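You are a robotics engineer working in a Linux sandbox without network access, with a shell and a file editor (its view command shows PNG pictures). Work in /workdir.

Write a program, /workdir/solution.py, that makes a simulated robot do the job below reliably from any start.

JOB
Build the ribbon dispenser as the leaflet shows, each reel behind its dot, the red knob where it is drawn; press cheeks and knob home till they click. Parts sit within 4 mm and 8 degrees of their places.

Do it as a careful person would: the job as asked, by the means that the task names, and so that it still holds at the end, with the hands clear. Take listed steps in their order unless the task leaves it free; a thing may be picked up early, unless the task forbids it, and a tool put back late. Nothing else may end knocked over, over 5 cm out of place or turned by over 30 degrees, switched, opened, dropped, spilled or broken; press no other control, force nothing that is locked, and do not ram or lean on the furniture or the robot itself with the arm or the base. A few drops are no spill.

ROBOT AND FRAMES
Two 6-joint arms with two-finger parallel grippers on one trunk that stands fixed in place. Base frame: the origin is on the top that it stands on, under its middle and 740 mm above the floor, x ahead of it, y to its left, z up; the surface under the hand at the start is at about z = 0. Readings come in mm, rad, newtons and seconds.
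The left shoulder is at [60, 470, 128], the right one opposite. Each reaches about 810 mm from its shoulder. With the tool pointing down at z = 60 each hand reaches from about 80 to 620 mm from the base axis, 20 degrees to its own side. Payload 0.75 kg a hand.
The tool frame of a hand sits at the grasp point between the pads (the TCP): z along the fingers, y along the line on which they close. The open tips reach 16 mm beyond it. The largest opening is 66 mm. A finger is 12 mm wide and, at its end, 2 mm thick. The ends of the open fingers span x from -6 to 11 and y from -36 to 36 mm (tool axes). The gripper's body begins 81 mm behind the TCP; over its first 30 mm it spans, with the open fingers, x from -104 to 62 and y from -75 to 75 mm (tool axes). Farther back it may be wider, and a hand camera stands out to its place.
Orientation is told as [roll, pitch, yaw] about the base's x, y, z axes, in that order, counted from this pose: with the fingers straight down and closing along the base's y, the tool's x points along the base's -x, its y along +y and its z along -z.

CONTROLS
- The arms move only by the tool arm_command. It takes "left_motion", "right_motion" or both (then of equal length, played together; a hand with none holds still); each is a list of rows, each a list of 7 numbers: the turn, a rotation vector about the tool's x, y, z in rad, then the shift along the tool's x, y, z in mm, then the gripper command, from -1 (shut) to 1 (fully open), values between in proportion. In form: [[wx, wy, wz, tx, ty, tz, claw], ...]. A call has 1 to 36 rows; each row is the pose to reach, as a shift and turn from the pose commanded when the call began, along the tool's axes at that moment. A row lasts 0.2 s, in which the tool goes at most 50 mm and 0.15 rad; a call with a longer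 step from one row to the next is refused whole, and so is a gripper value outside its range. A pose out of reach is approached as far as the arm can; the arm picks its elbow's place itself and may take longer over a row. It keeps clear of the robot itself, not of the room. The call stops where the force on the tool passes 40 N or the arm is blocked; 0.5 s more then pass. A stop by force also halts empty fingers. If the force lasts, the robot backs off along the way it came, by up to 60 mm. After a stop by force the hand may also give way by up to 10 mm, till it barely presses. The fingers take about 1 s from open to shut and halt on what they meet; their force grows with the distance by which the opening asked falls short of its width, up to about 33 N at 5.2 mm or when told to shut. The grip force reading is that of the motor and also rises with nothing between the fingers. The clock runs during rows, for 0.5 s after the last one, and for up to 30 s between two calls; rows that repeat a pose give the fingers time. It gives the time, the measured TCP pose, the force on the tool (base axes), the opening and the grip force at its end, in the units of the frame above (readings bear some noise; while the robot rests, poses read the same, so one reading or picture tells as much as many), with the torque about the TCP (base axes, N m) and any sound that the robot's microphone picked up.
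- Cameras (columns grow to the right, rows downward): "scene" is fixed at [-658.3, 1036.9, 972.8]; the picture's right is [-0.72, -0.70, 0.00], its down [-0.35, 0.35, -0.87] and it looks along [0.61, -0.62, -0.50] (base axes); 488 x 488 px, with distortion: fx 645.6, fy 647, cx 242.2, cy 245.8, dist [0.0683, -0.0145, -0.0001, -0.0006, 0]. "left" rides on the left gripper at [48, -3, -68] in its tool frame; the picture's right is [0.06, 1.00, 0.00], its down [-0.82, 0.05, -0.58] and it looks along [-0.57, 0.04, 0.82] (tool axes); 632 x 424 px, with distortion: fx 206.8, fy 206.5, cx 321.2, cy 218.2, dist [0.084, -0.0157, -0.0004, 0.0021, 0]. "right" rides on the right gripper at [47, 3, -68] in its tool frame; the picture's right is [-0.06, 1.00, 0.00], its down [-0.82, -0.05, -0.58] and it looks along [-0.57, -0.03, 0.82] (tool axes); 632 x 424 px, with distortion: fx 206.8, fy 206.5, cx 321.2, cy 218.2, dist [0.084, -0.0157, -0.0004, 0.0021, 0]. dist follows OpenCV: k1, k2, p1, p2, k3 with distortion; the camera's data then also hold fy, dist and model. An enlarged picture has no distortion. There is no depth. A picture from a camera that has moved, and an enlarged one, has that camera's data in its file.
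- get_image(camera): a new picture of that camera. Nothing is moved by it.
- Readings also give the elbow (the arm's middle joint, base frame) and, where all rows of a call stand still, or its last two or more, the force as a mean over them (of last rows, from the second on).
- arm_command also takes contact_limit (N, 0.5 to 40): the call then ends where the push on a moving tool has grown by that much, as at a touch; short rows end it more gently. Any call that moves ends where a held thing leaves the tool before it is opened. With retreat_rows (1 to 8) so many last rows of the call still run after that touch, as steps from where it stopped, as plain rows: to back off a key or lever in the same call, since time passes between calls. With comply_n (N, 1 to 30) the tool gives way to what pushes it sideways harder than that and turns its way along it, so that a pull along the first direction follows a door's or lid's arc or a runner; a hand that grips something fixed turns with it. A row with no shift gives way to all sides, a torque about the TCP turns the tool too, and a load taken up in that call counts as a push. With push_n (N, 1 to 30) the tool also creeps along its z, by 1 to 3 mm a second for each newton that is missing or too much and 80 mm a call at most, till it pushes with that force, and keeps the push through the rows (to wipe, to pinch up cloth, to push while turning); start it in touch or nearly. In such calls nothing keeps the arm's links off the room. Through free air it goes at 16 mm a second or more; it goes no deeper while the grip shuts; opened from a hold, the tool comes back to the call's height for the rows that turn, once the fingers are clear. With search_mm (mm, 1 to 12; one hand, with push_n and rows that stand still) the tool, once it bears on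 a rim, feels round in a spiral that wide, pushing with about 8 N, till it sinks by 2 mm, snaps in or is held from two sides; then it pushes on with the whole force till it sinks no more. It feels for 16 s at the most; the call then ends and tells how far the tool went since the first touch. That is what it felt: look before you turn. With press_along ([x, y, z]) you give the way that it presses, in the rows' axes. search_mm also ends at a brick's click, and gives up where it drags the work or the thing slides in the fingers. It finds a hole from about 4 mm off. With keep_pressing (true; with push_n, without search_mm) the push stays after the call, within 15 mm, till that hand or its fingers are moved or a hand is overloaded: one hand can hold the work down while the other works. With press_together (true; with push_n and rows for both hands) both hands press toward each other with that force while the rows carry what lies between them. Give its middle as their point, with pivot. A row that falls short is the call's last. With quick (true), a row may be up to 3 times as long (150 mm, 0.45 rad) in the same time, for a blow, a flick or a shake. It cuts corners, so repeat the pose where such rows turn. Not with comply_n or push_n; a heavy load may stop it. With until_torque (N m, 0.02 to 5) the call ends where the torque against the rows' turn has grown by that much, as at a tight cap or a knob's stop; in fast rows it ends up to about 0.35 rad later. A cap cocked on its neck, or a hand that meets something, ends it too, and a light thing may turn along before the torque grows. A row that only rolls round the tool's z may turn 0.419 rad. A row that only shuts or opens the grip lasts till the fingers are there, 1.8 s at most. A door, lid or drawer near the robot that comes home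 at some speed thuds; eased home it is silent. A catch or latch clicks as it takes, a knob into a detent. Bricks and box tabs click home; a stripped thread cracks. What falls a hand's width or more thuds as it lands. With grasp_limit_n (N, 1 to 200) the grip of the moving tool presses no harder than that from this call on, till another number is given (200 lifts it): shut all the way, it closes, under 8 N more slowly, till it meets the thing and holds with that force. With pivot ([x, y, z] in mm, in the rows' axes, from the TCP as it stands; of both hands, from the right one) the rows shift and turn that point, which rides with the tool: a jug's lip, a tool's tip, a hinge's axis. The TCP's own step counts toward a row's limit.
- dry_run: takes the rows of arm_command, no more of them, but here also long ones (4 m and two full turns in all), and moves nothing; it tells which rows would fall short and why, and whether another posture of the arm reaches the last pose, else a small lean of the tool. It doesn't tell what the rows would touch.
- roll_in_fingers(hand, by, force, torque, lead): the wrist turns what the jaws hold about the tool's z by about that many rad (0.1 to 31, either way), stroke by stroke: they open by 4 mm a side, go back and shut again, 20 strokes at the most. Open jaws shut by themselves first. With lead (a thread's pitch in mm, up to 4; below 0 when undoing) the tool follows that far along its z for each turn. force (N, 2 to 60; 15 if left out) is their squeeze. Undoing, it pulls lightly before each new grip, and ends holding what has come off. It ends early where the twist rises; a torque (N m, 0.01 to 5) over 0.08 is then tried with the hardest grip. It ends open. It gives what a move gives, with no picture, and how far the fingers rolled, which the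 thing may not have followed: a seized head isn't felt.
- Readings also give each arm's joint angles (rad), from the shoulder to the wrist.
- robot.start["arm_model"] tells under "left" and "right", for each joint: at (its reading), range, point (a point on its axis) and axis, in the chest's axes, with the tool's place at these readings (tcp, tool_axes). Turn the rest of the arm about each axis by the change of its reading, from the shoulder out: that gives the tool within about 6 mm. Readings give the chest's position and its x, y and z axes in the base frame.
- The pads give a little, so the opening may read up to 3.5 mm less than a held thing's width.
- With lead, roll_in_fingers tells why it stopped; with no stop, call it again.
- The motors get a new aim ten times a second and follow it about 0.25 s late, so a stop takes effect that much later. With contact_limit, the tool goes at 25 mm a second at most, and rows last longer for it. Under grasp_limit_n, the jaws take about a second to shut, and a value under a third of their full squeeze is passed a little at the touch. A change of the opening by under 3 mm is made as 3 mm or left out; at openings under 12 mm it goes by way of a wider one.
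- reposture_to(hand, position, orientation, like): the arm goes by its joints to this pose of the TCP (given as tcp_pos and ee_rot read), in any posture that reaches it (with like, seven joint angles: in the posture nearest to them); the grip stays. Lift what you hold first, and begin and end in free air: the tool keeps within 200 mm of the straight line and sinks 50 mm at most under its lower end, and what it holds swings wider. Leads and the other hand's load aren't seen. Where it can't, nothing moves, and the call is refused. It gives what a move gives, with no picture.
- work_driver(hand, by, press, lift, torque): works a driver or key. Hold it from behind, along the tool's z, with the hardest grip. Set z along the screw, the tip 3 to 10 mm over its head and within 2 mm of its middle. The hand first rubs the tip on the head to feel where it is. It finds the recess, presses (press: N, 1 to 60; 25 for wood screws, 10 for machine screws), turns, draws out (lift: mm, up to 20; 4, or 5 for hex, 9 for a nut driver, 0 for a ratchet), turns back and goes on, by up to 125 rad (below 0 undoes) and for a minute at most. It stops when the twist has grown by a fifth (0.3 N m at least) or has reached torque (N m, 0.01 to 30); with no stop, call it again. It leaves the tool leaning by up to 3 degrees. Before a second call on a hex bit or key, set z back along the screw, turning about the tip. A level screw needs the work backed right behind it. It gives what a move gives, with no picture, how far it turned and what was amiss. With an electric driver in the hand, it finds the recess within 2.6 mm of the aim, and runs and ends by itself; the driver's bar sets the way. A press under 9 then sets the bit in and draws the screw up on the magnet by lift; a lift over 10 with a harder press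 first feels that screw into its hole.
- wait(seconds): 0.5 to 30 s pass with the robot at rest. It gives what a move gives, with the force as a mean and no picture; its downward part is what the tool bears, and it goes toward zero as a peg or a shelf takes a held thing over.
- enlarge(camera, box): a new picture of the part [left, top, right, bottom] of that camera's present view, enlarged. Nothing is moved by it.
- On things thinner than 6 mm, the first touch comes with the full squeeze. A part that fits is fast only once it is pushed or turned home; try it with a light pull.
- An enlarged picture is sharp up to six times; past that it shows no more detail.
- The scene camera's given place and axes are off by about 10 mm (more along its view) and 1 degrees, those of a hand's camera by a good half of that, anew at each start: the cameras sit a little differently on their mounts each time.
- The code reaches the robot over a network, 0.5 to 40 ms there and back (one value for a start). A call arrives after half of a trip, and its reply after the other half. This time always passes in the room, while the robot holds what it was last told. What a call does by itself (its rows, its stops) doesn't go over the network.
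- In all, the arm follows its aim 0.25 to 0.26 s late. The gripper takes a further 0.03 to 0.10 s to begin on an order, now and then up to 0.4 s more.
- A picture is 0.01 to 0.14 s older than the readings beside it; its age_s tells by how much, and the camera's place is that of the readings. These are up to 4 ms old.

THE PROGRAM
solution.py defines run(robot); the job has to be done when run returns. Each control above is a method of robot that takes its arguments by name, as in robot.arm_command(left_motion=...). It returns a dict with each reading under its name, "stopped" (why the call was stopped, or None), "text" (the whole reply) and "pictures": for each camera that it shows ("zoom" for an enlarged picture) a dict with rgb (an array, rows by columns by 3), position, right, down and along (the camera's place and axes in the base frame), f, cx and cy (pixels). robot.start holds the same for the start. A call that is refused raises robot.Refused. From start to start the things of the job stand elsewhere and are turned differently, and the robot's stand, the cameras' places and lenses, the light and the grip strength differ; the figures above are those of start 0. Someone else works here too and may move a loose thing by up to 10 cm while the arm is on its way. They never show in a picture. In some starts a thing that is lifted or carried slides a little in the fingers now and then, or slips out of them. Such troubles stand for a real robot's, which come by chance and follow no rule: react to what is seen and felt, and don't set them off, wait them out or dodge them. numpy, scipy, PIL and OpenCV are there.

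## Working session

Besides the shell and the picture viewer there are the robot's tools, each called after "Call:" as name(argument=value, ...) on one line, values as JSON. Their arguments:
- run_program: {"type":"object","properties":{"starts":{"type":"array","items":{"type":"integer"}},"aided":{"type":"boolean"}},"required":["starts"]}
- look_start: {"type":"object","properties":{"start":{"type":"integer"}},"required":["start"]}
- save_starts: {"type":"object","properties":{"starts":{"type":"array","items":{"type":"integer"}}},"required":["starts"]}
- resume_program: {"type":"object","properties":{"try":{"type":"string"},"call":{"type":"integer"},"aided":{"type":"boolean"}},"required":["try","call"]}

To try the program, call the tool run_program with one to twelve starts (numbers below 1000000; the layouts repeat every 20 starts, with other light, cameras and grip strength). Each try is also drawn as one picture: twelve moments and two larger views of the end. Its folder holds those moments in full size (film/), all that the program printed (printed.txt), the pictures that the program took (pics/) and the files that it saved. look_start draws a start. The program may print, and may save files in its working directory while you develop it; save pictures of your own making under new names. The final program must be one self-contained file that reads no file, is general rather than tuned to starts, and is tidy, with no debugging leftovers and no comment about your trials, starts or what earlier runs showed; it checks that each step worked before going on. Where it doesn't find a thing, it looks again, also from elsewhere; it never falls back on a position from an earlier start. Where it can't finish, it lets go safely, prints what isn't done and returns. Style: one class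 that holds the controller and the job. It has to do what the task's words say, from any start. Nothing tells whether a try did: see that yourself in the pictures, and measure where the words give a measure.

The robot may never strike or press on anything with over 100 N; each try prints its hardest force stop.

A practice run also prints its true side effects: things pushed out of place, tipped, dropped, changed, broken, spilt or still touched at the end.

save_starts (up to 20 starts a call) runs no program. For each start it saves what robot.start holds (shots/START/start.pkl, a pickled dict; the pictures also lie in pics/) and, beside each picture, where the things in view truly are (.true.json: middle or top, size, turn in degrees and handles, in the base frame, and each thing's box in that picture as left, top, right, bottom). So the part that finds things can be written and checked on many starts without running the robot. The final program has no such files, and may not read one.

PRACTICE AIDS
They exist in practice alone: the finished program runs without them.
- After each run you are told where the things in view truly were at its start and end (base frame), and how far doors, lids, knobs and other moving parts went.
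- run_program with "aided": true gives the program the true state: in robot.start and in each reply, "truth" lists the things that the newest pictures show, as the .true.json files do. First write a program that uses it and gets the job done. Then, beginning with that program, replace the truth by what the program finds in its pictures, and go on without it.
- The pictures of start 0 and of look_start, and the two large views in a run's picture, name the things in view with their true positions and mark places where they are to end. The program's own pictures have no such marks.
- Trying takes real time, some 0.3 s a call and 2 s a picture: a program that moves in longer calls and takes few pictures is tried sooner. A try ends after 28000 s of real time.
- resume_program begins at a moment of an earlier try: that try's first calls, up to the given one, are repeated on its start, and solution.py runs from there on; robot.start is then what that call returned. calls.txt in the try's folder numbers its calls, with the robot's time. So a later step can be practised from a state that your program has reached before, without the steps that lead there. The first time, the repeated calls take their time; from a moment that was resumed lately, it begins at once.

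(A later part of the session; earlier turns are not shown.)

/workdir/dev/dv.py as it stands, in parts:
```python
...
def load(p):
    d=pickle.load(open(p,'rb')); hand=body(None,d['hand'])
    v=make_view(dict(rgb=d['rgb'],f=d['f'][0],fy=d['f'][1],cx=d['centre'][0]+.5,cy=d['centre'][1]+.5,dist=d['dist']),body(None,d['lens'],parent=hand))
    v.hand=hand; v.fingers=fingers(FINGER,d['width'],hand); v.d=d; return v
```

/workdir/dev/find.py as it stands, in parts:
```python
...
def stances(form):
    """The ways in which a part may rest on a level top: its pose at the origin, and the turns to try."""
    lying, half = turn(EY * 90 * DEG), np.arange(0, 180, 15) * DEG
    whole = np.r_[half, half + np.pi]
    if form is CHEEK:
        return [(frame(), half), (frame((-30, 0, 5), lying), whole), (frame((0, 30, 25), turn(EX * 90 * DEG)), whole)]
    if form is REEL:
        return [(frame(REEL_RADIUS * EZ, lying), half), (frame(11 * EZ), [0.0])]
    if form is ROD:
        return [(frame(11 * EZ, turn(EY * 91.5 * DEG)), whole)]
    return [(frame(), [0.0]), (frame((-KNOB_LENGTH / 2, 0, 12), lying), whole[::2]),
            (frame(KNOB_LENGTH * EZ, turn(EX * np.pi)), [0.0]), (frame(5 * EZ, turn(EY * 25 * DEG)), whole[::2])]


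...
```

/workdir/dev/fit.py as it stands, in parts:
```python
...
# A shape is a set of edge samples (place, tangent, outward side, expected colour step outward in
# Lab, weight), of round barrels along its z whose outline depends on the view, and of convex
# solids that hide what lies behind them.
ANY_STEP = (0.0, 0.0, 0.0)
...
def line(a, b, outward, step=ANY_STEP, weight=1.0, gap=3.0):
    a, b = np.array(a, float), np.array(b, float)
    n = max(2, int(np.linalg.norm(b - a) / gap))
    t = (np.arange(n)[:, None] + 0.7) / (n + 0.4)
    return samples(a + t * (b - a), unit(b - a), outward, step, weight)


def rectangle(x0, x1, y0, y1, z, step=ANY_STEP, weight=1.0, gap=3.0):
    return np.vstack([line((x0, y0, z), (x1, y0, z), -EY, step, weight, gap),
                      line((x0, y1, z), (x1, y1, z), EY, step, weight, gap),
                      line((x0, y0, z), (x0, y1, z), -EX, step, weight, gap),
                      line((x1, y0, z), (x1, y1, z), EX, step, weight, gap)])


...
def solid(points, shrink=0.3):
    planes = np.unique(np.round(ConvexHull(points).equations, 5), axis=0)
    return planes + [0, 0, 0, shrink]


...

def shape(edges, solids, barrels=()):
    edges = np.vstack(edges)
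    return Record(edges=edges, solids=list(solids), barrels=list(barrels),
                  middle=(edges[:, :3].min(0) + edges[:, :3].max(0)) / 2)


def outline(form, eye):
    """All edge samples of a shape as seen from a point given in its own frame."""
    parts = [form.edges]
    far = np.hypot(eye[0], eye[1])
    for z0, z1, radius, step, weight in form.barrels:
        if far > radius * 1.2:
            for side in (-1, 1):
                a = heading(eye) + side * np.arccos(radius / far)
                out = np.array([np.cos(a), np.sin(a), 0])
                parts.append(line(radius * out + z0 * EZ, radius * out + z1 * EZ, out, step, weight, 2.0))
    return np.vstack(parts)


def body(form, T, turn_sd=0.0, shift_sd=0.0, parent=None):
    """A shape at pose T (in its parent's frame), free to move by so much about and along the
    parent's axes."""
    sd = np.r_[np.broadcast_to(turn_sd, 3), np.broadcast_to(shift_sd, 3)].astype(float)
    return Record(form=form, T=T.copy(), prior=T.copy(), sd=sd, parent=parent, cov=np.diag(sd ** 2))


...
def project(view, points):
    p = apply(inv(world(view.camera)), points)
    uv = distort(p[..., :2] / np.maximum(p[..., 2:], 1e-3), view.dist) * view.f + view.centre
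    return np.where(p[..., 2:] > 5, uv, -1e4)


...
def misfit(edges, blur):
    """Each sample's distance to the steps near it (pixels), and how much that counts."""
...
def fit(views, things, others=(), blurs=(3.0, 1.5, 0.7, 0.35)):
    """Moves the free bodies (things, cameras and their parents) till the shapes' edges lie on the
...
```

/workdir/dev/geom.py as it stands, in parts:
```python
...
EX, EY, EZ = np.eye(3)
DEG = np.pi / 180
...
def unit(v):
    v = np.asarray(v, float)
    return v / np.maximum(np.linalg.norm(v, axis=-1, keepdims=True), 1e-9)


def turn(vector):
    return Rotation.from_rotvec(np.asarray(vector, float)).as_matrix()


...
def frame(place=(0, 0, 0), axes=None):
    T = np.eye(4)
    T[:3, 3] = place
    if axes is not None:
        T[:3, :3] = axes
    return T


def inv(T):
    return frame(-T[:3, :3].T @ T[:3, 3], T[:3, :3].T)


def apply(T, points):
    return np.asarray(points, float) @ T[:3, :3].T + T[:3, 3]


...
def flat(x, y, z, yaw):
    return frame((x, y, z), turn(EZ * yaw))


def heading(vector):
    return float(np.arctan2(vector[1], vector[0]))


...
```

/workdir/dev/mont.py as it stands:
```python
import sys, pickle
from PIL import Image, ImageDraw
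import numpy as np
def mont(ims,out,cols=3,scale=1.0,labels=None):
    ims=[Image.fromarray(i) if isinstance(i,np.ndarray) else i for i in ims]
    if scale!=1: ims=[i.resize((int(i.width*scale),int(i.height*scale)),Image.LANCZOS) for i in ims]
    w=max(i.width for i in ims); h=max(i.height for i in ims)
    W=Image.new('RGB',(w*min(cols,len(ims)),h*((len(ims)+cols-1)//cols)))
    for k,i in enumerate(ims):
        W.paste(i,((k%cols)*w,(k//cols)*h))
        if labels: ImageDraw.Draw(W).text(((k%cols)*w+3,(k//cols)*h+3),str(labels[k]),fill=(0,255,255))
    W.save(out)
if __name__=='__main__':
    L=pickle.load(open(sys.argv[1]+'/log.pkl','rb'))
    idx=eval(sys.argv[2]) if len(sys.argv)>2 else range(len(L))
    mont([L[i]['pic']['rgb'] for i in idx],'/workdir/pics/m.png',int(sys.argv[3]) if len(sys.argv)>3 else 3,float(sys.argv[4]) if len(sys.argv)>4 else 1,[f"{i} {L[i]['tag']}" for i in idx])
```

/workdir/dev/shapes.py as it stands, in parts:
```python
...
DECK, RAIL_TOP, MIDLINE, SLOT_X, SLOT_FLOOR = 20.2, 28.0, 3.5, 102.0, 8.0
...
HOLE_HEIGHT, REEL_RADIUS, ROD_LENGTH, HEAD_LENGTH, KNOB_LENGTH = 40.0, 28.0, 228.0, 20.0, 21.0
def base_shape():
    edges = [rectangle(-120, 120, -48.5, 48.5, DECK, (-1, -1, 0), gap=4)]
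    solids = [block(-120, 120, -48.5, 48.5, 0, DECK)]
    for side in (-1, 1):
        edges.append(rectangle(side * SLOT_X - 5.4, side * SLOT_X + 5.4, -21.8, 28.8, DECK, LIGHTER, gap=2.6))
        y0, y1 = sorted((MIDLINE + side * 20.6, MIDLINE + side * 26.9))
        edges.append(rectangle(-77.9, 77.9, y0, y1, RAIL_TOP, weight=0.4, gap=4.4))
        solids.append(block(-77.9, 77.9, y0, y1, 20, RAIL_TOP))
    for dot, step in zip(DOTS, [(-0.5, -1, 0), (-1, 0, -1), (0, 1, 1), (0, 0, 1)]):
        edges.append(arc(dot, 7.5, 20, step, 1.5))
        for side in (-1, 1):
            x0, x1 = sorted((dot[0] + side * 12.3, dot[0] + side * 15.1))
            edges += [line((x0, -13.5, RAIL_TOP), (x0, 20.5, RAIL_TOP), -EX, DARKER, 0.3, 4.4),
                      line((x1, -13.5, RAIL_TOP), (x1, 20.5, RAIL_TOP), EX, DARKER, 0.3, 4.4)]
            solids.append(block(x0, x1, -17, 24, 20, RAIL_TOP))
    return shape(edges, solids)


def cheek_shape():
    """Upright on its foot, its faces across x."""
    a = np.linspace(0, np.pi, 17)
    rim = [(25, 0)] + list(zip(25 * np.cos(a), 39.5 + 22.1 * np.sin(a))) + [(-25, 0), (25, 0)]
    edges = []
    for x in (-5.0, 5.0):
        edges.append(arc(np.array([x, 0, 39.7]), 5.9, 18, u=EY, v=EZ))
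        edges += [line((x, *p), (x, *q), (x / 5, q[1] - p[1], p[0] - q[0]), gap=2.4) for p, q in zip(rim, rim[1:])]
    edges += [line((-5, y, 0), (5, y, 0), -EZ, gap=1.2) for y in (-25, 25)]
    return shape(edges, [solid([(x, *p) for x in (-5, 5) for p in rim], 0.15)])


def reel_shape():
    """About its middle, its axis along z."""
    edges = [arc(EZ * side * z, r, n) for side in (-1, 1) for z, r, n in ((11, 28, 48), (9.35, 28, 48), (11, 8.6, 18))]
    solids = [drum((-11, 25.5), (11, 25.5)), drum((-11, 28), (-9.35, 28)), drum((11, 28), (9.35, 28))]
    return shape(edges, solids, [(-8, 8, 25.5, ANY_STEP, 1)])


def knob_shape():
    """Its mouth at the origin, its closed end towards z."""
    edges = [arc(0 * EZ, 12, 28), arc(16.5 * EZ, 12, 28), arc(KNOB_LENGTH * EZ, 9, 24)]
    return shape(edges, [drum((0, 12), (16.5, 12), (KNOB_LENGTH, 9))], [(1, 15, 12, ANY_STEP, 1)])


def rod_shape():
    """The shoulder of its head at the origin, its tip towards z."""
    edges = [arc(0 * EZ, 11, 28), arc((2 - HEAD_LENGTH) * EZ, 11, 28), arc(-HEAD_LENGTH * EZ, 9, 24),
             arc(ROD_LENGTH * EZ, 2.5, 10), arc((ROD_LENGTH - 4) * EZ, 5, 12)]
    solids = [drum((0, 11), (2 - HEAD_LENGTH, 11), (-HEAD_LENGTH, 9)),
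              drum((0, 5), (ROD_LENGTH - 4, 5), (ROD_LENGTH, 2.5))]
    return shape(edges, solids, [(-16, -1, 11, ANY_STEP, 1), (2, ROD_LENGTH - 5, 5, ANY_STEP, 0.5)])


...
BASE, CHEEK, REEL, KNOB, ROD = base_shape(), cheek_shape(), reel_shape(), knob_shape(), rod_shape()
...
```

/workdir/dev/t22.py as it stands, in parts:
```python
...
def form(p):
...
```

```bash
cd /workdir/dev; sed -n 270,500p job.py; cat devtail.py e5.py show.sh sheet.py dv.py
```

```text
                cheek.T = T
        arm, seat = self.fetch(part, 50 * EZ)
        for spiral in (3, 3, 4, 5):
            self.bring(arm, shifted(seat, (DECK - SLOT_FLOOR + 2) * EZ))
            self.base_touched()
            self.play(self.still(arm, 3), push_n=10, press_along=self.along(arm, -EZ), search_mm=spiral)
            bears = bool(self.reply['stopped'])
            self.see_base(arm)
            self.check_held(arm)
            log('entered', bears, tw(seat, self.held_at(arm)), arm.force)
            if bears and self.held_at(arm)[2, 3] < DECK - 5:
                break
            self.retreat(arm, 30 * EZ)
        else:
            raise Setback('the %s does not go into its slot' % part.name)
        self.let_go(arm, 30)
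        part.placed = True
        self.sight_base(arm)
        self.seen_at(arm, part, part.seat)
        self.press_cheek(part)

    def press_cheek(self, part):
        ways = [(arm, self.base @ part.seat @ frame((0, 0, 61 + 16), tool_axes(yaw)) @ frame((-PAD_X, 0, 0)))
                for arm in self.arms for yaw in (0, np.pi)]
        arm, home = min(ways, key=lambda way: self.strain(*way) + abs(posture_for(way[0].true, way[1])[0][5]) / 10)
        home = inv(self.base) @ home
        self.park(self.other(arm))
        arm.opening = OPEN
        self.travel(arm, self.base @ shifted(home, 50 * EZ))
        self.see_base(arm)
        self.seen_at(arm, part, part.seat)
        arm.opening = 12
        self.move(arm, self.base @ shifted(home, 10 * EZ))
        self.settle(arm, self.base @ shifted(home, 10 * EZ))
        clicks = self.clicks
        self.base_touched()
        self.move(arm, self.base @ shifted(home, 2 * EZ), step=3)
        for force in range(5, 70, 5):
            went = self.lean((arm, self.base @ shifted(home, 2 * EZ), -force * EZ))
            miss = twist_between(home, inv(self.base) @ self.hand(arm))
            log('thumb', arm.name, force, tw(home, inv(self.base) @ self.hand(arm)), arm.force)
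            if self.clicks > clicks or not went or miss[5] < -6 or np.hypot(*miss[3:5]) > 8:
                break
        if arm.adrift:
            self.retreat(arm, 30 * EZ)
        self.move(arm, self.base @ shifted(home, 15 * EZ))
        arm.opening = OPEN
        self.move(arm, self.base @ shifted(home, 50 * EZ))
        self.see_base(arm)
        self.seen_at(arm, part, part.seat)
        part.done = self.clicks > clicks

    def fit_reel(self, part):
        arm, seat = self.fetch(part, 50 * EZ)
        self.bring(arm, shifted(seat, 12 * EZ))
        self.base_touched()
        self.move(arm, self.holding(arm, shifted(seat, -2 * EZ)), step=4)
        log('after', tw(seat, self.held_at(arm)), arm.force)
        self.let_go(arm)
        part.placed = part.done = True
        self.sight_base(arm)
        self.seen_at(arm, part, part.seat)

    # ------------------------------------------------------------ rod and knob

    def stand_by(self, arm):
        """Puts a hand beside the base, where its camera looks between the reels at the purple end."""
        ways = [self.base @ frame((x, side * 72, 55), tool_axes(side * -90 * DEG, lean * DEG))
                for side in (-1, 1) for x in (55, 80) for lean in (0, 12)]
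        arm.opening = OPEN
        self.travel(arm, min(ways, key=lambda T: self.strain(arm, T) + 0.5 * (1 + T[2, 2])))

    def watch(self, arm, guess):
        """The base's pose and a view of it, from a hand that stands by."""
        view = self.look(arm, apply(guess, [(x, y, z) for x in (-10, 125) for y, z in ((-48, 20), (3, 65))]), 0)
        base = body(BASE, guess, np.array([0.3, 0.3, 1.5]) * DEG, (5, 5, 1))
        fit([view], [base], view.fingers + self.fitted(guess), (2.5, 1.5, 0.7, 0.35))
        return base, view

    def fit_rod(self, part):
        arm, seat = self.fetch(part, -(ROD_LENGTH + 22) * EX + 15 * EZ)
        helper, out = self.other(arm), ROD_LENGTH + 22
        self.stand_by(helper)
        self.bring(arm, shifted(seat, -out * EX))
        seen = self.watch(helper, self.base)[0].T
        self.base_touched()
        while out > 0:
            out = max(0, out - (9 if out > ROD_LENGTH or out < 50 else 16))
            self.creep(arm, self.holding(arm, shifted(seat, -out * EX)))
            log('rod', out, tw(shifted(seat, -out * EX), self.held_at(arm)), arm.force)
            base, view = self.watch(helper, seen)
            if out > 200:
                self.sight_base(arm)
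            elif base.match > 0.7:
                moved = inv(seen) @ base.T
                self.base = self.base @ flat(*moved[:2, 3], 0, heading(moved[:3, 0]))
            log('   base', round(base.match, 2), base.seen, tw(np.eye(4), inv(seen) @ base.T))
            seen = base.T
            self.check_held(arm)
            if out < 100:
                thing = refine([view], part, self.held_at(arm), view.fingers + self.fitted(seen), np.array([0.1, 1, 0.2]) * DEG, (2, 0.5, 1), parent=body(None, seen))
                log('   tip', round(thing.merit, 2), thing.seen, apply(thing.T, ROD_LENGTH * EZ), apply(self.held_at(arm), ROD_LENGTH * EZ))
        self.let_go(arm, 20)
        part.placed = part.done = True
        self.sight_base(arm)
        if self.seen_at(arm, part, part.seat).merit < 0.6:
            raise RuntimeError('rod')

    def backing(self, side, x):
        """The tool's pose, in the base's frame, with the back of its shut fingers flat against an end
        of the rod; side is 1 for the knob's end."""
        axes = tool_axes(np.pi * (side > 0), -20 * DEG)
        return frame(np.array([x, MIDLINE, SLOT_FLOOR + HOLE_HEIGHT - 10]) - axes @ [-1.2, 0, 16], axes)

    def fit_knob(self, part):
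        arm, seat = self.fetch(part, 35 * EX + 15 * EZ)
        helper = self.other(arm)
        stay = self.backing(-1, -SLOT_X - 5 - HEAD_LENGTH)
        helper.opening = OPEN
        self.travel(helper, self.base @ shifted(stay, [-20, 0, 40]))
        self.see_base(helper)
        self.seen_at(helper, self.rod, self.rod.seat)
        helper.opening = 0
        self.move(helper, self.base @ shifted(stay, -8 * EX))
        self.settle(helper, self.base @ shifted(stay, -8 * EX))
        self.move(helper, self.base @ stay, step=3)
        self.bring(arm, shifted(seat, 19 * EX - 0.8 * EZ), 0.8)
        clicks = self.clicks
        self.base_touched()
        self.move(arm, self.holding(arm, shifted(seat, 5 * EX - 0.8 * EZ)), step=3)
        way = self.base[:3, 0]
        for force in range(4, 50, 4):
            went = self.lean((arm, self.holding(arm, shifted(seat, 3 * EX - 0.8 * EZ)), -force * way), (helper, self.base @ stay, force * way))
            log('knob', force, tw(seat, self.held_at(arm)), arm.force, tw(stay, inv(self.base) @ self.hand(helper)), helper.force)
            if self.clicks > clicks or not went:
                break
        self.lean((arm, self.hand(arm), 0 * way), (helper, self.hand(helper), 0 * way))
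        self.see_base(arm)
        self.check_held(arm)
        log('knob end', tw(seat, self.held_at(arm)))
        self.move(helper, shifted(self.hand(helper), -10 * way))
        self.let_go(arm, 16)
        self.back_off(helper)
        part.placed, part.done = True, self.clicks > clicks
        self.see_base(arm)
        self.seen_at(arm, part, part.seat)

    # ------------------------------------------------------------ the whole job

    def choose_station(self):
        """Picks the place to build in, between the rack and the board, and marks what the hands keep off."""
        self.survey(self.reels)
        rack = np.clip(np.median([reel.T[1, 3] for reel in self.reels if reel.T is not None] or [-290]), -300, -130)
        self.station = flat(240, 0.6 * rack + 84, 0, -90 * DEG)
        self.limits = [body(Record(solids=[solid]), np.eye(4)) for solid in
                       (block(350, 520, -500, 500, -9, 26), block(190, 520, rack + 595, 900, -9, 118))]

    def recover(self):
        """Gets both hands clear after a setback, and finds the base again."""
        for arm in self.arms:
            if arm.held and not self.gripping(arm):
                arm.held.part.near, arm.held = self.hand(arm)[:3, 3], None
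            if self.hand(arm)[2, 3] < 100:
                if arm.held:
                    self.retreat(arm, 50 * EZ)
                else:
                    self.open_to(arm, min(arm.width + 12, OPEN))
                    self.back_off(arm)
            if not arm.held:
                self.open_to(arm, OPEN)
        if self.base is not None:
            self.base_touched()
            self.find_base()

    def next_step(self):
        """Does the next thing that the job needs."""
        if self.station is None:
            self.get_ready()
            self.choose_station()
        if self.off_station() > (40 if self.cheeks[0].placed else 20):
            for arm in self.arms:
                if arm.held:
                    self.put_aside(arm)
            self.shift_base()
        for arm in self.arms:
            if self.views_of_base(arm) < 6:
                self.learn_arm(arm)
        part = next(part for part in self.parts if not part.done)
        if part.form is CHEEK:
            self.press_cheek(part) if part.placed else self.fit_cheek(part)
        elif part.form is REEL:
            self.fit_reel(part)
        else:
            self.fit_rod(part) if part.form is ROD else self.fit_knob(part)

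    def build(self):
        setbacks, shaken = 0, False
        for _ in range(40):
            try:
                if shaken:
                    self.recover()
                shaken = False
                if all(part.done for part in self.parts) or setbacks > 8:
                    break
                self.next_step()
            except Setback as setback:
                print('Setback: %s.' % setback)
                log('SETBACK', setback)
                setbacks, shaken = setbacks + 1, True
        for arm in self.arms:
            self.park(arm)
        print('Not done:', [part.name for part in self.parts if not part.done])
#<<
import pickle as _pk, time as _time, os as _os, sys as _sys, copy as _copy, traceback as _tb
np.set_printoptions(precision=2,suppress=True,linewidth=220)
_OUT=open('out.txt','w'); _N=[0,0]; _TRUTH=[None]; _J=[None]
def log(*a): print(f'[{_N[0]}]',*a,file=_OUT,flush=True)
def tw(A,B): return twist_between(A,B)*[57.3,57.3,57.3,1,1,1]
def ps(T): return f'({T[0,3]:.1f},{T[1,3]:.1f},{T[2,3]:.1f}) z{np.round(T[:3,2],3)} yaw {heading(T[:3,0])/DEG:.1f}'
class _Rob:
    def __init__(s,r): s.r=r; s.start=r.start; s.Refused=r.Refused
    def __getattr__(s,n):
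        f=getattr(s.r,n)
        def g(**k):
            _N[0]+=1; rep=f(**k)
            if rep.get('truth'): _TRUTH[0]=rep['truth']
            ex=[l for l in rep['text'].split('\n') if l.strip() and 'joints allow' not in l and not l.startswith(('time_s','left_','right_','chest','stops so far'))]
            if n not in('enlarge','get_image') and (ex or rep['stopped']): log('   >>',n,{a:b for a,b in k.items() if 'motion' not in a},rep['stopped'],' | '.join(ex)[:500])
            return rep
        return g
_fit=fit
def _draw(view,groups,blur):
    im=view.rgb.copy()
    for e in groups:
        if e.view is not view: continue
        pts,gap,tr,sd=misfit(e,blur); uv=project(view,pts)
        for (u,v),t in zip(uv,tr): cv2.circle(im,(int(u*8),int(v*8)),8,(0,255,255) if t>.5 else (255,0,255),-1,cv2.LINE_AA,3)
    return im
def _name(f):
    for n in('BASE','CHEEK','REEL','KNOB','ROD','FINGER_OUTLINE','BOARD'):
        if globals().get(n) is f: return n
    return '?'
def fit(views,things,others=(),blurs=(3.0,1.5,0.7,0.35)):
    g=_fit(views,things,others,blurs); _N[1]+=1
    s=' '.join(f'{_name(t.form)} {t.match:.2f}/{t.seen}' for t in things); who=_sys._getframe(1).f_code.co_name
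    if len(blurs)>1 or blurs[0]<1:
        im=np.hstack([_draw(v,g,blurs[-1]) for v in views]); cv2.putText(im,f'{_N[0]} {who} {s}',(4,14),0,.45,(0,255,255),1)
        cv2.imwrite(f'f{_N[0]:04d}_{_N[1]:04d}.jpg',im[...,::-1]); log('   fit',_N[1],who,s)
    return g
_look=Dispenser.look
def _lk(self,arm,*a,**k):
    v=_look(self,arm,*a,**k)
    _pk.dump(dict(rgb=v.rgb,f=v.f,centre=v.centre,dist=v.dist,hand=v.hand.T,lens=arm.lens,width=arm.width,arm=arm.name,q=v.q,truth=_TRUTH[0],base=self.base,who=_sys._getframe(1).f_code.co_name),open(f'v{_N[0]:04d}.pkl','wb'))
    return v
Dispenser.look=_lk
def _trace(name,show=None):
    f=getattr(Dispenser,name)
    def g(self,*a,**k):
        lab=' '.join(getattr(x,'name','') for x in a if isinstance(x,Record))
        if show is None: log('>',name,lab)
        try: r=f(self,*a,**k)
        except Setback as e: log('  !!',name,lab,e); raise
        if show: log('<',name,lab,show(self,r,*a))
        return r
    setattr(Dispenser,name,g)
def truth(name): return [t for t in (_TRUTH[0] or []) if name in t['name']]
_trace('sight_base',lambda s,r,arm,*a:f'{r} '+(ps(s.base)+f' rest {len(s.rests)} misfit {s.sightings[-1].misfit:.1f} off {arm.errors[:6]/DEG}' if r else ''))
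_trace('locate_lens',lambda s,r,arm:f'{r} {tw(arm.mount,arm.lens)}')
_trace('settle',lambda s,r,arm,T,*a:f'{r:.2f} {tw(T,s.hand(arm))}')
_trace('open_to',lambda s,r,arm,*a:f'{a} -> {arm.width} grip {s.reply[arm.name+"_grip_force"]}')
for _n in('shift_base','carry_base','find_base','learn_arm'): _trace(_n)

_play=Dispenser.play; _PL=open('play.pkl','wb')
def _pl(self,*courses,**k):
    pre=[(a.q.copy(),a.bias.copy(),a.opening) for a,_ in courses]
    r=_play(self,*courses,**k)
    for (a,c),p in zip(courses,pre):
        _pk.dump(dict(n=_N[0],arm=a.name,q0=p[0],bias=p[1],course=np.array(c),q=a.q.copy(),goal=getattr(a,'goal',None),force=a.force,moment=np.array(self.reply[a.name+'_moment']),Jn=forward(a.chain,a.q)[1],stopped=self.reply['stopped'],k=k,hand=self.hand(a),J=forward(a.true,a.q)[1],held=bool(a.held),who=_sys._getframe(2).f_code.co_name),_PL); _PL.flush()
    return r
Dispenser.play=_pl
#<<
for _n in('take','fetch','survey','spot','fit_cheek','fit_reel','fit_rod','fit_knob','let_go','bring','set_down','route','recover','put_aside'): _trace(_n)
_trace('resight',lambda s,r,arm,p:ps(p.T))
def run(robot):
    j=Dispenser(_Rob(robot))
    try: j.build()
    except Exception: log(_tb.format_exc()); print('FAILED')
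#!/bin/bash
# show.sh rundir [from-pattern]
awk "/${2:-> fit_cheek}/{f=1} f" /workdir/runs/$1/out.txt | grep -v '  fit ' | grep -v '^\[[0-9]*\] > ' | grep -v '< open_to' | sed 's/ rest .*//; s/stopped in row/SIR/g; s/\(held [a-z ]* 0\...\)[0-9]*\( \[[^]]*\]\).*/\1\2/; s/  */ /g' | cut -c1-${3:-200}
import sys,glob
from mont import mont
from PIL import Image
d='/workdir/runs/'+sys.argv[1]; ims=[]
for n in sys.argv[2].split(','):
    if n[0]=='v':
        import pickle; ims.append(Image.fromarray(pickle.load(open(f'{d}/v{int(n[1:]):04d}.pkl','rb'))['rgb']))
    else: ims.append(Image.open(sorted(glob.glob(f'{d}/f{int(n):04d}_*.jpg'))[-1]).crop((0,0,632,424)))
mont(ims,'/workdir/pics/m.png',int(sys.argv[3]) if len(sys.argv)>3 else 3,float(sys.argv[4]) if len(sys.argv)>4 else 1)
import sys; sys.path.insert(0,'/workdir/dev')
import pickle,glob,json,time
from ctl import *
from mont import mont
from viz import draw
np.set_printoptions(precision=2,suppress=True,linewidth=220)
def load(p):
    d=pickle.load(open(p,'rb')); hand=body(None,d['hand'])
    v=make_view(dict(rgb=d['rgb'],f=d['f'][0],fy=d['f'][1],cx=d['centre'][0]+.5,cy=d['centre'][1]+.5,dist=d['dist']),body(None,d['lens'],parent=hand))
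    v.hand=hand; v.fingers=fingers(FINGER,d['width'],hand); v.d=d; return v
```

```bash
cd /workdir/dev; ls ../runs | tail; grep -n '^\[1[3-5][0-9]\]' ../runs/019_start10/out.txt | cut -c1-180 | head -60; python3 sheet.py 019_start10 145,151,v145 3
```

```text
015_start3
015_start8
016_start10
016_start13
016_start3
017_start1
018_start10
018_start13
019_start10
019_start13
155:[130]    fit 72 refine CHEEK 0.98/102
156:[130] < resight right purple cheek (458.2,-56.3,7.1) z[ 0.01 -0.    1.  ] yaw 88.8
157:[132] < settle right 0.55 [-0.16  0.05  0.01 -0.49 -0.17 -0.04]
158:[133] < open_to right (0,) -> 49.0 grip 30.3
159:[135]    fit 73 refine CHEEK 0.94/109
160:[135] held purple cheek 0.9 [-0.02  0.94 -0.6   1.49 -0.09 -0.39]
161:[137]    fit 74 fit_base BASE 1.00/127
162:[137] < sight_base right True (246.9,-84.9,-0.4) z[ 0.01 -0.    1.  ] yaw -91.4 rest 4 misfit 1.6 off [-0.77  0.    0.09  1.29  2.03  0.01]
163:[138]    fit 75 refine CHEEK 0.98/109
164:[138] held purple cheek 0.95 [ 0.19 -0.13 -0.03  0.11 -0.   -0.1 ]
165:[138] > bring right
166:[140]    fit 76 fit_base BASE 0.93/268
167:[140] < sight_base right True (247.1,-84.7,-0.0) z[ 0.01 -0.    1.  ] yaw -91.4 rest 4 misfit 2.7 off [-0.77 -0.    0.09  1.29  2.02 -0.01]
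168:[141]    fit 77 refine CHEEK 0.99/109
169:[141] held purple cheek 0.96 [-0.01  0.2  -0.05  0.14 -0.02 -0.01]
170:[143] < settle right 0.92 [ 0.09 -0.43 -0.   -0.18 -0.42  0.65]
171:[144]    >> arm_command {'push_n': 10, 'press_along': [0.24123288210244423, 0.04466400297964149, 0.9694389219700141], 'search_mm': 3} None the right tool went since the first t
172:[145]    fit 78 fit_base BASE 0.68/279
173:[145] < sight_base right False 
174:[146]    fit 79 fit_base BASE 0.68/279
175:[146] < sight_base right True (246.7,-89.4,0.7) z[ 0.02 -0.01  1.  ] yaw -91.4 rest 5 misfit 28.3 off [-0.77 -0.02  0.09  1.28  2.02 -0.  ]
176:[147]    fit 80 refine CHEEK 0.36/108
177:[147]    fit 81 refine CHEEK 0.98/106
178:[147] held purple cheek 0.95 [ 0.41 13.1   0.52  5.9  -0.08 -4.19]
179:[147] entered False [  2.02 -11.29  -0.07  -0.41   2.96  13.23] [0.8 3.5 6.7]
180:[148] > bring right
181:[151]    fit 82 fit_base BASE 0.59/73
182:[151] < sight_base right False 
183:[152]    fit 83 fit_base BASE 0.58/73
184:[152] < sight_base right False 
185:[152]   !! bring right the base is not where it was
186:[152]   !! fit_cheek purple cheek the base is not where it was
187:[152] SETBACK the base is not where it was
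188:[152] > recover 
189:[153] < open_to left (66.0,) -> 66.0 grip 0.1
190:[154] > find_base 
191:[155]    fit 84 fit_base BASE 1.00/102
192:[155] < sight_base right True (246.5,-84.8,0.1) z[ 0.01 -0.01  1.  ] yaw -91.2 rest 6 misfit 2.2 off [-0.77 -0.02  0.08  1.28  2.02 -0.01]
193:[155] > fit_cheek purple cheek
194:[155] > fetch purple cheek
195:[158]    fit 85 fit_base BASE 1.00/107
196:[158] < sight_base right True (247.0,-84.4,-0.2) z[ 0.01 -0.    1.  ] yaw -91.3 rest 6 misfit 1.3 off [-0.77 -0.01  0.08  1.29  2.01 -0.02]
197:[159]    fit 86 refine CHEEK 0.99/105
198:[159] held purple cheek 0.95 [ 0.16 -0.02  0.19 -0.2  -0.04  0.17]
199:[159] > bring right
```

View /workdir/pics/m.png

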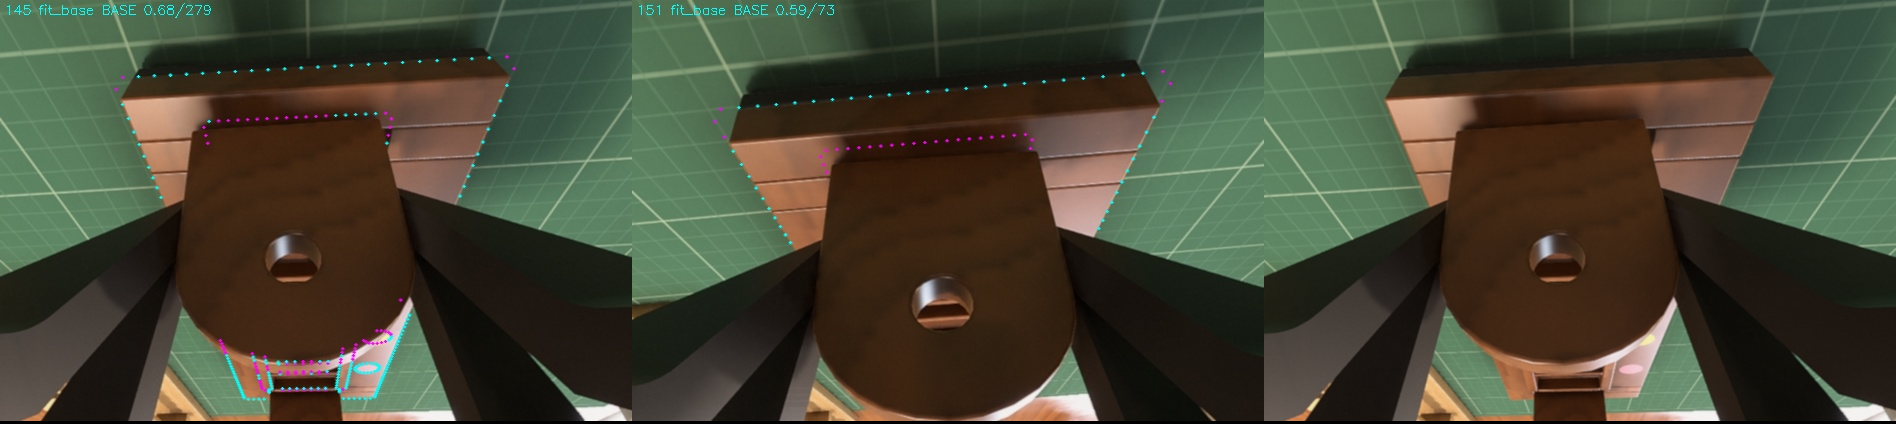

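```bash
cd /workdir/dev; ./show.sh 019_start13 '> fit_cheek' 260 | head -50; grep -n 'fit .*CHEEK' ../runs/019_start13/out.txt | head -30
```

```text
[70] plan pink cheek True 4.21 left 10 (440.8,122.0,36.3) z[ 0.76 -0.01 -0.65] yaw 179.0 (244.6,78.4,54.0) z[-0.64 0. -0.77] yaw 179.8
[72] < resight left pink cheek (482.7,121.5,33.7) z[-1. -0.02 0.01] yaw 91.0
[76] < settle left 6.48 [-0.98 -0.25 -0.17 0.09 -1.72 6.16]
[77] < resight left pink cheek (487.3,122.9,34.6) z[-1. -0.04 0.01] yaw 92.3
[80] < settle left 0.82 [-0.26 -0.2 -0.21 0.33 -0.11 0.62]
[83] held pink cheek 0.9 [ 0.01 0.21 0.08 -0.64 -0.05 0.25]
[85] < sight_base left True (237.7,-23.5,0.1) z[-0. -0. 1.] yaw -90.2
[86] held pink cheek 0.84 [ 0.09 0.52 -0.09 -1.27 -0.02 0.19]
[88] < sight_base left True (237.3,-23.8,-0.1) z[0. 0. 1.] yaw -90.1
[89] held pink cheek 0.89 [-0.14 0.34 -0.04 -0.94 0.14 0.25]
[92] < settle left 0.81 [-0.03 0.25 -0.25 0.51 0.44 -0.26]
[93] >> arm_command {'push_n': 10, 'press_along': [-0.6341550701360622, 0.010522050712169972, 0.7731342920020665], 'search_mm': 3} None the left tool went since the first touch: [0.2, -0.8, -0.9]
[94] < sight_base left True (236.5,-24.2,0.0) z[0. 0. 1.] yaw -90.1
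[95] held pink cheek 0.89 [-0.67 0.11 0.22 -0.33 -0.11 0.01]
[95] entered False [ 0.64 -0.87 0.84 5.45 2.15 4.44] [ 5.7 5.2 10.7]
[99] < sight_base left True (236.6,-23.8,-0.1) z[0. 0. 1.] yaw -90.0
[100] held pink cheek 0.87 [ 0.07 0.2 -0. -0.4 0.1 -0.11]
[106] < settle left 1.30 [-0.11 -0.02 -0.08 0.77 -0.31 0.98]
[107] >> arm_command {'push_n': 10, 'press_along': [-0.6268360964032197, 0.018278919305808182, 0.778936704331607], 'search_mm': 3} None the left tool went since the first touch: [-1.5, -3.7, -0.1]
[108] < sight_base left True (236.4,-24.0,-0.3) z[0. 0. 1.] yaw -90.0
[109] held pink cheek 0.82 [ 0.47 0.14 -0.48 -0.2 0.19 -0.1 ]
[109] entered False [ 0.64 -1.23 4.15 6.6 1.35 4.18] [2. 2.4 8.8]
[113] < sight_base left True (237.1,-24.0,-0.2) z[-0. 0. 1.] yaw -89.9
[114] held pink cheek 0.85 [-0.21 0.44 0.11 0.23 0.02 -1.56]
[120] < settle left 0.92 [-0.08 -0.14 -0. -0.09 -0.21 0.88]
[121] >> arm_command {'push_n': 10, 'press_along': [-0.6157127911632839, 0.018174519936573517, 0.787761033323554], 'search_mm': 4} None the left tool went since the first touch: [-1.5, -0.4, -3.4]
[122] < sight_base left True (236.6,-23.7,-0.1) z[0. 0. 1.] yaw -89.9
[123] held pink cheek 0.87 [-0.44 0.8 0.3 -0.06 -0.15 -1.78]
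[123] entered False [-1.1 -0.31 -1.62 3.71 0.98 3.92] [-4.4 5.2 5.9]
[127] < sight_base left True (236.4,-23.8,-0.1) z[0. 0. 1.] yaw -89.9
[128] held pink cheek 0.89 [ 0.03 0.12 -0.17 0. 0.12 -0.29]
[131] < settle left 0.73 [ 0.11 0.08 -0.15 0.26 0.03 -0.64]
[132] >> arm_command {'push_n': 10, 'press_along': [-0.6077011729575208, 0.01819263448631682, 0.7939573744455685], 'search_mm': 5} None the left tool went since the first touch: [-1.9, 2.1, -2.5]
[133] < sight_base left True (236.4,-23.8,0.1) z[0. 0. 1.] yaw -90.0
[134] held pink cheek 0.74 [ 0.07 -0.28 -0.14 0.52 0.07 0.26]
[134] entered False [-0.44 -0.37 -0.75 0.54 -1.42 2.46] [-1.1 2.5 11.2]
[135] !! fit_cheek pink cheek the pink cheek does not go into its slot
[135] SETBACK the pink cheek does not go into its slot
[138] < sight_base left True (236.7,-23.6,0.1) z[-0. -0. 1.] yaw -90.0
[141] < sight_base left True (236.8,-23.6,0.3) z[-0. -0.01 1. ] yaw -90.0
[142] held pink cheek 0.78 [ 0.28 -0.18 -0.07 0.31 0.26 0.24]
[144] < sight_base left True (236.8,-23.7,-0.0) z[0. 0. 1.] yaw -90.0
[145] held pink cheek 0.77 [ 0.07 -0.08 -0.06 0.05 -0.03 0.31]
[150] < settle left 0.64 [-0.39 0.09 -0.01 -0.02 0.01 -0.48]
[151] >> arm_command {'push_n': 10, 'press_along': [-0.614262200793996, 0.02207934940049574, 0.7887930343288837], 'search_mm': 3} None the left tool went since the first touch: [0.8, -0.2, -2.5]
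[152] < sight_base left True (236.5,-24.4,0.3) z[-0. 0. 1.] yaw -90.0
[153] held pink cheek 0.82 [-1.18 0.23 0.4 0.21 -0.56 -0.59]
[153] entered False [-0.16 1.87 0.33 1.3 1.5 2.59] [ 2.8 12.7 8.2]
[157] < sight_base left True (236.2,-24.8,-0.2) z[0. 0. 1.] yaw -89.7
[158] held pink cheek 0.87 [ 0.62 0.31 -0.37 -0.24 0.5 -0.3 ]
82:[69]    fit 44 refine CHEEK 0.99/129
83:[69]    fit 45 refine CHEEK 0.95/129
84:[69]    fit 46 refine CHEEK 0.48/147
85:[69]    fit 47 refine CHEEK 0.44/147
86:[69]    fit 48 refine CHEEK 0.67/163
87:[69]    fit 49 refine CHEEK 0.68/130
88:[70]    fit 50 refine CHEEK 0.99/148
89:[70]    fit 51 refine CHEEK 0.99/145
90:[70]    fit 52 refine CHEEK 0.97/151
91:[70]    fit 53 refine CHEEK 0.98/129
92:[70]    fit 54 refine CHEEK 0.97/147
93:[70]    fit 55 refine CHEEK 1.00/124
99:[72]    fit 56 refine CHEEK 1.00/93
102:[77]    fit 57 refine CHEEK 1.00/62
106:[83]    fit 58 refine CHEEK 1.00/36
110:[86]    fit 60 refine CHEEK 0.94/34
115:[89]    fit 62 refine CHEEK 1.00/33
121:[95]    fit 64 refine CHEEK 1.00/33
127:[100]    fit 66 refine CHEEK 0.97/34
133:[109]    fit 68 refine CHEEK 0.91/34
139:[114]    fit 70 refine CHEEK 0.94/35
145:[123]    fit 72 refine CHEEK 0.97/34
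151:[128]    fit 74 refine CHEEK 1.00/31
157:[134]    fit 76 refine CHEEK 0.82/34
158:[134]    fit 77 refine CHEEK 0.84/38
172:[142]    fit 80 refine CHEEK 0.86/36
173:[142]    fit 81 refine CHEEK 0.85/39
178:[145]    fit 83 refine CHEEK 0.86/35
179:[145]    fit 84 refine CHEEK 0.89/35
185:[153]    fit 86 refine CHEEK 0.92/36
```

```bash
cd /workdir/dev; ls ../runs/019_start13/f0069* ../runs/019_start13/f007[0-7]*; python3 - <<'E'
from mont import mont
from PIL import Image
import glob
d='/workdir/runs/019_start13/'
fs=[glob.glob(d+'f*_%04d.jpg'%i)[0] for i in (44,50,51,56,57,58)]
mont([Image.open(f) for f in fs],'/workdir/pics/m.png',3,1)
E
```

```text
../runs/019_start13/f0069_0044.jpg
../runs/019_start13/f0069_0045.jpg
../runs/019_start13/f0069_0046.jpg
../runs/019_start13/f0069_0047.jpg
../runs/019_start13/f0069_0048.jpg
../runs/019_start13/f0069_0049.jpg
../runs/019_start13/f0070_0050.jpg
../runs/019_start13/f0070_0051.jpg
../runs/019_start13/f0070_0052.jpg
../runs/019_start13/f0070_0053.jpg
../runs/019_start13/f0070_0054.jpg
../runs/019_start13/f0070_0055.jpg
../runs/019_start13/f0072_0056.jpg
../runs/019_start13/f0077_0057.jpg
```

View /workdir/pics/m.png

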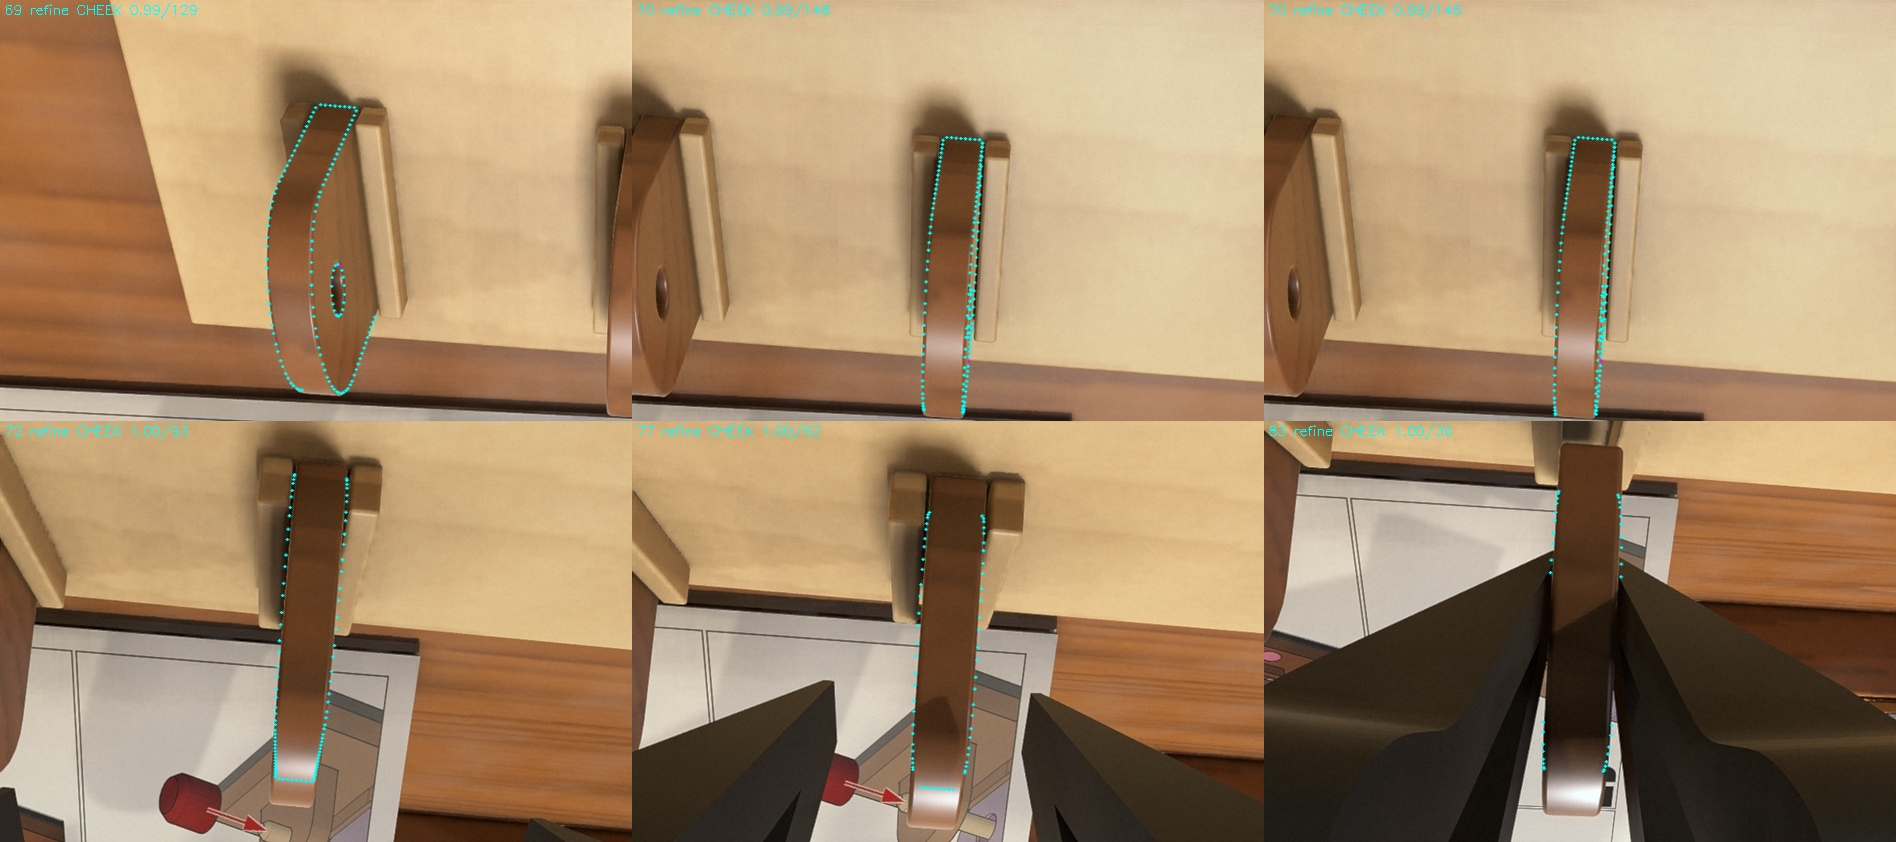

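```bash
cd /workdir/dev; grep -n "body" ../runs/019_start13/out.txt | head -3 | cut -c1-700; grep -n "SETBACK" ../runs/019_start13/out.txt | head -12; grep -h "left the tool" ../runs/*/out.txt | cut -c1-300 | head; grep -l "left the tool" ../runs/*/out.txt; head -5 ../runs/019_start13/calls.txt | cut -c1-200; tail -2 ../runs/019_start13/calls.txt | cut -c1-200; tail -3 ../runs/019_start13/out.txt | cut -c1-200
```

```text
403:[341]    >> arm_command {} None left hand out of reach, approached as far as the arm can: row 13 (row 13: the arm would meet the robot's body; short by 11.0 mm and 0.07 rad)
415:[346]    >> arm_command {} None left hand out of reach, approached as far as the arm can: row 2 (row 2: the arm would meet the robot's body; short by 9.0 mm and 0.035 rad)
427:[351]    >> arm_command {} None left hand out of reach, approached as far as the arm can: row 1 (row 1: the arm would meet the robot's body; short by 4.0 mm and 0.017 rad)
162:[135] SETBACK the pink cheek does not go into its slot
226:[196] SETBACK the pink cheek does not go into its slot
287:[246] SETBACK the pink cheek does not go into its slot
348:[300] SETBACK the pink cheek does not go into its slot
394:[336] SETBACK the pink cheek is not where it was
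406:[341] SETBACK the left arm was stopped on its way
418:[346] SETBACK the left arm was stopped on its way
430:[351] SETBACK the left arm was stopped on its way
442:[356] SETBACK the left arm was stopped on its way
[79]    >> arm_command {} stopped in row 19 (left hand): the held thing left the tool; the commanded pose is now the measured one stopped in row 19 (left hand): the held thing left the tool; the commanded pose is now the measured one
[94]    >> arm_command {} stopped in row 1 (left hand): the held thing left the tool; the commanded pose is now the measured one left joints allow a turn about the tool's z of: [2.443, -3.491] | stopped in row 1 (left hand): the held thing left the tool; the commanded pose is now the measured one
[32]    >> arm_command {} stopped in row 7 (right hand): the held thing left the tool; the commanded pose is now the measured one stopped in row 7 (right hand): the held thing left the tool; the commanded pose is now the measured one
[48]    >> arm_command {} stopped in row 5 (right hand): the held thing left the tool; the commanded pose is now the measured one stopped in row 5 (right hand): the held thing left the tool; the commanded pose is now the measured one
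[36]    >> arm_command {} stopped in row 6 (right hand): the held thing left the tool; the commanded pose is now the measured one stopped in row 6 (right hand): the held thing left the tool; the commanded pose is now the measured one
../runs/012_start4/out.txt
../runs/014_start0/out.txt
../runs/015_start8/out.txt
../runs/016_start3/out.txt
1 4.5 s arm_command
2 9.8 s arm_command
3 12.6 s arm_command
4 12.6 s enlarge
5 15.5 s arm_command
360 732.5 s reposture_to
361 736.9 s arm_command
[358] > find_base 
[359]    fit 150 fit_base BASE 0.96/600
[359] < sight_base left True (239.7,-27.8,0.4) z[ 0. -0.  1.] yaw -90.0 rest 28 misfit 0.9 off [ 0.46  0.17  0.26 -0.84  1.08 -1.11]
```

```bash
cd /workdir/dev; python3 - <<'E'
import re
def sub(f,a,b,n=1):
    s=open(f).read(); assert s.count(a)>=1,(f,a); open(f,'w').write(s.replace(a,b) if n==0 else s.replace(a,b,n))
# barrels as affine images of the unit barrel
sub('fit.py','''    far = np.hypot(eye[0], eye[1])
    for z0, z1, radius, step, weight in form.barrels:
        if far > radius * 1.2:
            for side in (-1, 1):
                a = heading(eye) + side * np.arccos(radius / far)
                out = np.array([np.cos(a), np.sin(a), 0])
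                parts.append(line(radius * out + z0 * EZ, radius * out + z1 * EZ, out, step, weight, 2.0))
    return np.vstack(parts)''','''    for M, weight, gap in form.barrels:
        seen_from = apply(np.linalg.inv(M), eye)
        far = np.hypot(*seen_from[:2])
        for side in (-1, 1) if far > 1.2 else ():
            a = heading(seen_from) + side * np.arccos(1 / far)
            out = np.array([np.cos(a), np.sin(a), 0])
            parts.append(line(apply(M, out), apply(M, out + EZ), unit(M[:3, :3] @ out), ANY_STEP, weight, gap))
    return np.vstack(parts)''')
sub('fit.py','''def shape(edges, solids, barrels=()):''','''def barrel(start, axis, u, v, weight=1.0, gap=2.0):
    """A round wall from a point along an axis, with the half-axes u and v."""
    return frame(start, np.column_stack([u, v, axis])), weight, gap


def round_wall(z0, z1, radius, weight=1.0):
    return barrel(z0 * EZ, (z1 - z0) * EZ, radius * EX, radius * EY, weight)


def shape(edges, solids, barrels=()):''')
sub('fit.py','of round barrels along its z whose','of round barrels whose')
sub('shapes.py','[(-8, 8, 25.5, ANY_STEP, 1)]','[round_wall(-8, 8, 25.5)]')
sub('shapes.py','[(1, 15, 12, ANY_STEP, 1)]','[round_wall(1, 15, 12)]')
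sub('shapes.py','[(-16, -1, 11, ANY_STEP, 1), (2, ROD_LENGTH - 5, 5, ANY_STEP, 0.5)]','[round_wall(-16, -1, 11), round_wall(2, ROD_LENGTH - 5, 5, 0.5)]')
sub('shapes.py','''    return shape(edges, [solid([(x, *p) for x in (-5, 5) for p in rim], 0.15)])''','''    return shape(edges, [solid([(x, *p) for x in (-5, 5) for p in rim], 0.15)],
                 [barrel((-5, 0, 39.5), 10 * EX, 25 * EY, 22.1 * EZ, gap=1.2)])''')
sub('shapes.py','''    edges = [rectangle(-120, 120, -48.5, 48.5, DECK, (-1, -1, 0), gap=4)]
''','''    edges = [rectangle(-120, 120, -48.5, 48.5, DECK, (-1, -1, 0), gap=4),
             rectangle(-120, 120, -48.5, 48.5, 0, weight=0.3, gap=6)]
    edges += [line((x, y, 2), (x, y, DECK - 2), (x / 120, y / 48.5, 0), weight=0.5) for x in (-120, 120) for y in (-48.5, 48.5)]
''')
sub('find.py',''', (frame((-30, 0, 5), lying), whole), (frame((0, 30, 25), turn(EX * 90 * DEG)), whole)]''',''', (frame((-30, 0, 5), lying), whole)]''')
E
cat > t24.py <<'E'
from dv import *
import sys
ims=[]
for p in ['019_start10/v0145','019_start10/v0151','019_start10/v0137','019_start13/v0085','019_start13/v0359','018_start13/v0020']:
    try: v=load('/workdir/runs/'+p+'.pkl')
    except Exception as e: print(e); continue
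    B=v.d['base']
    if 'start10' in p: B=flat(246.8,-84.6,0,-91.3*DEG)
    b=body(BASE,B,np.array([.6,.6,2])*DEG,(4,4,2))
    g=fit([v],[b],v.fingers,(1.2,.7,.35))
    print(p,v.d['who'],b.match,b.seen,b.T[:3,3])
    im=v.rgb.copy()
    for e in g:
        pts,gap,tr,sd=misfit(e,.35); uv=project(v,pts)
        for (u,w),t in zip(uv,tr): cv2.circle(im,(int(u*8),int(w*8)),8,(0,255,255) if t>.5 else (255,0,255),-1,cv2.LINE_AA,3)
        k=(e.local[:,2]<0.1); print('  bottom',k.sum(),(tr[k]>.5).mean() if k.any() else 0, np.median(gap[k]/e.scale[k]) if k.any() else 0)
    from PIL import Image; ims.append(Image.fromarray(im))
mont(ims,'/workdir/pics/m.png',3,1)
E
python3 t24.py
```

```text
019_start10/v0145 sight_base 0.40834845735027225 551 [246.64 -84.61   0.03]
  bottom 16 0.125 -0.91325429562826
019_start10/v0151 sight_base 0.11648745519713262 558 [247.27 -84.33  -0.31]
  bottom 16 0.125 -0.19297027990068127
019_start10/v0137 sight_base 0.2594417077175698 609 [246.81 -84.85  -0.24]
  bottom 16 0.0 -0.7979528165029285
019_start13/v0085 sight_base 0.8443877551020408 392 [237.52 -23.46   0.22]
  bottom 0 0 0
019_start13/v0359 sight_base 0.8986587183308494 671 [239.82 -27.94   0.34]
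  bottom 56 0.2857142857142857 0.5285009869900062
018_start13/v0020 sight_base 0.9472759226713533 569 [243.5  -39.68  -0.14]
  bottom 33 0.42424242424242425 -1.7627453731471612
```

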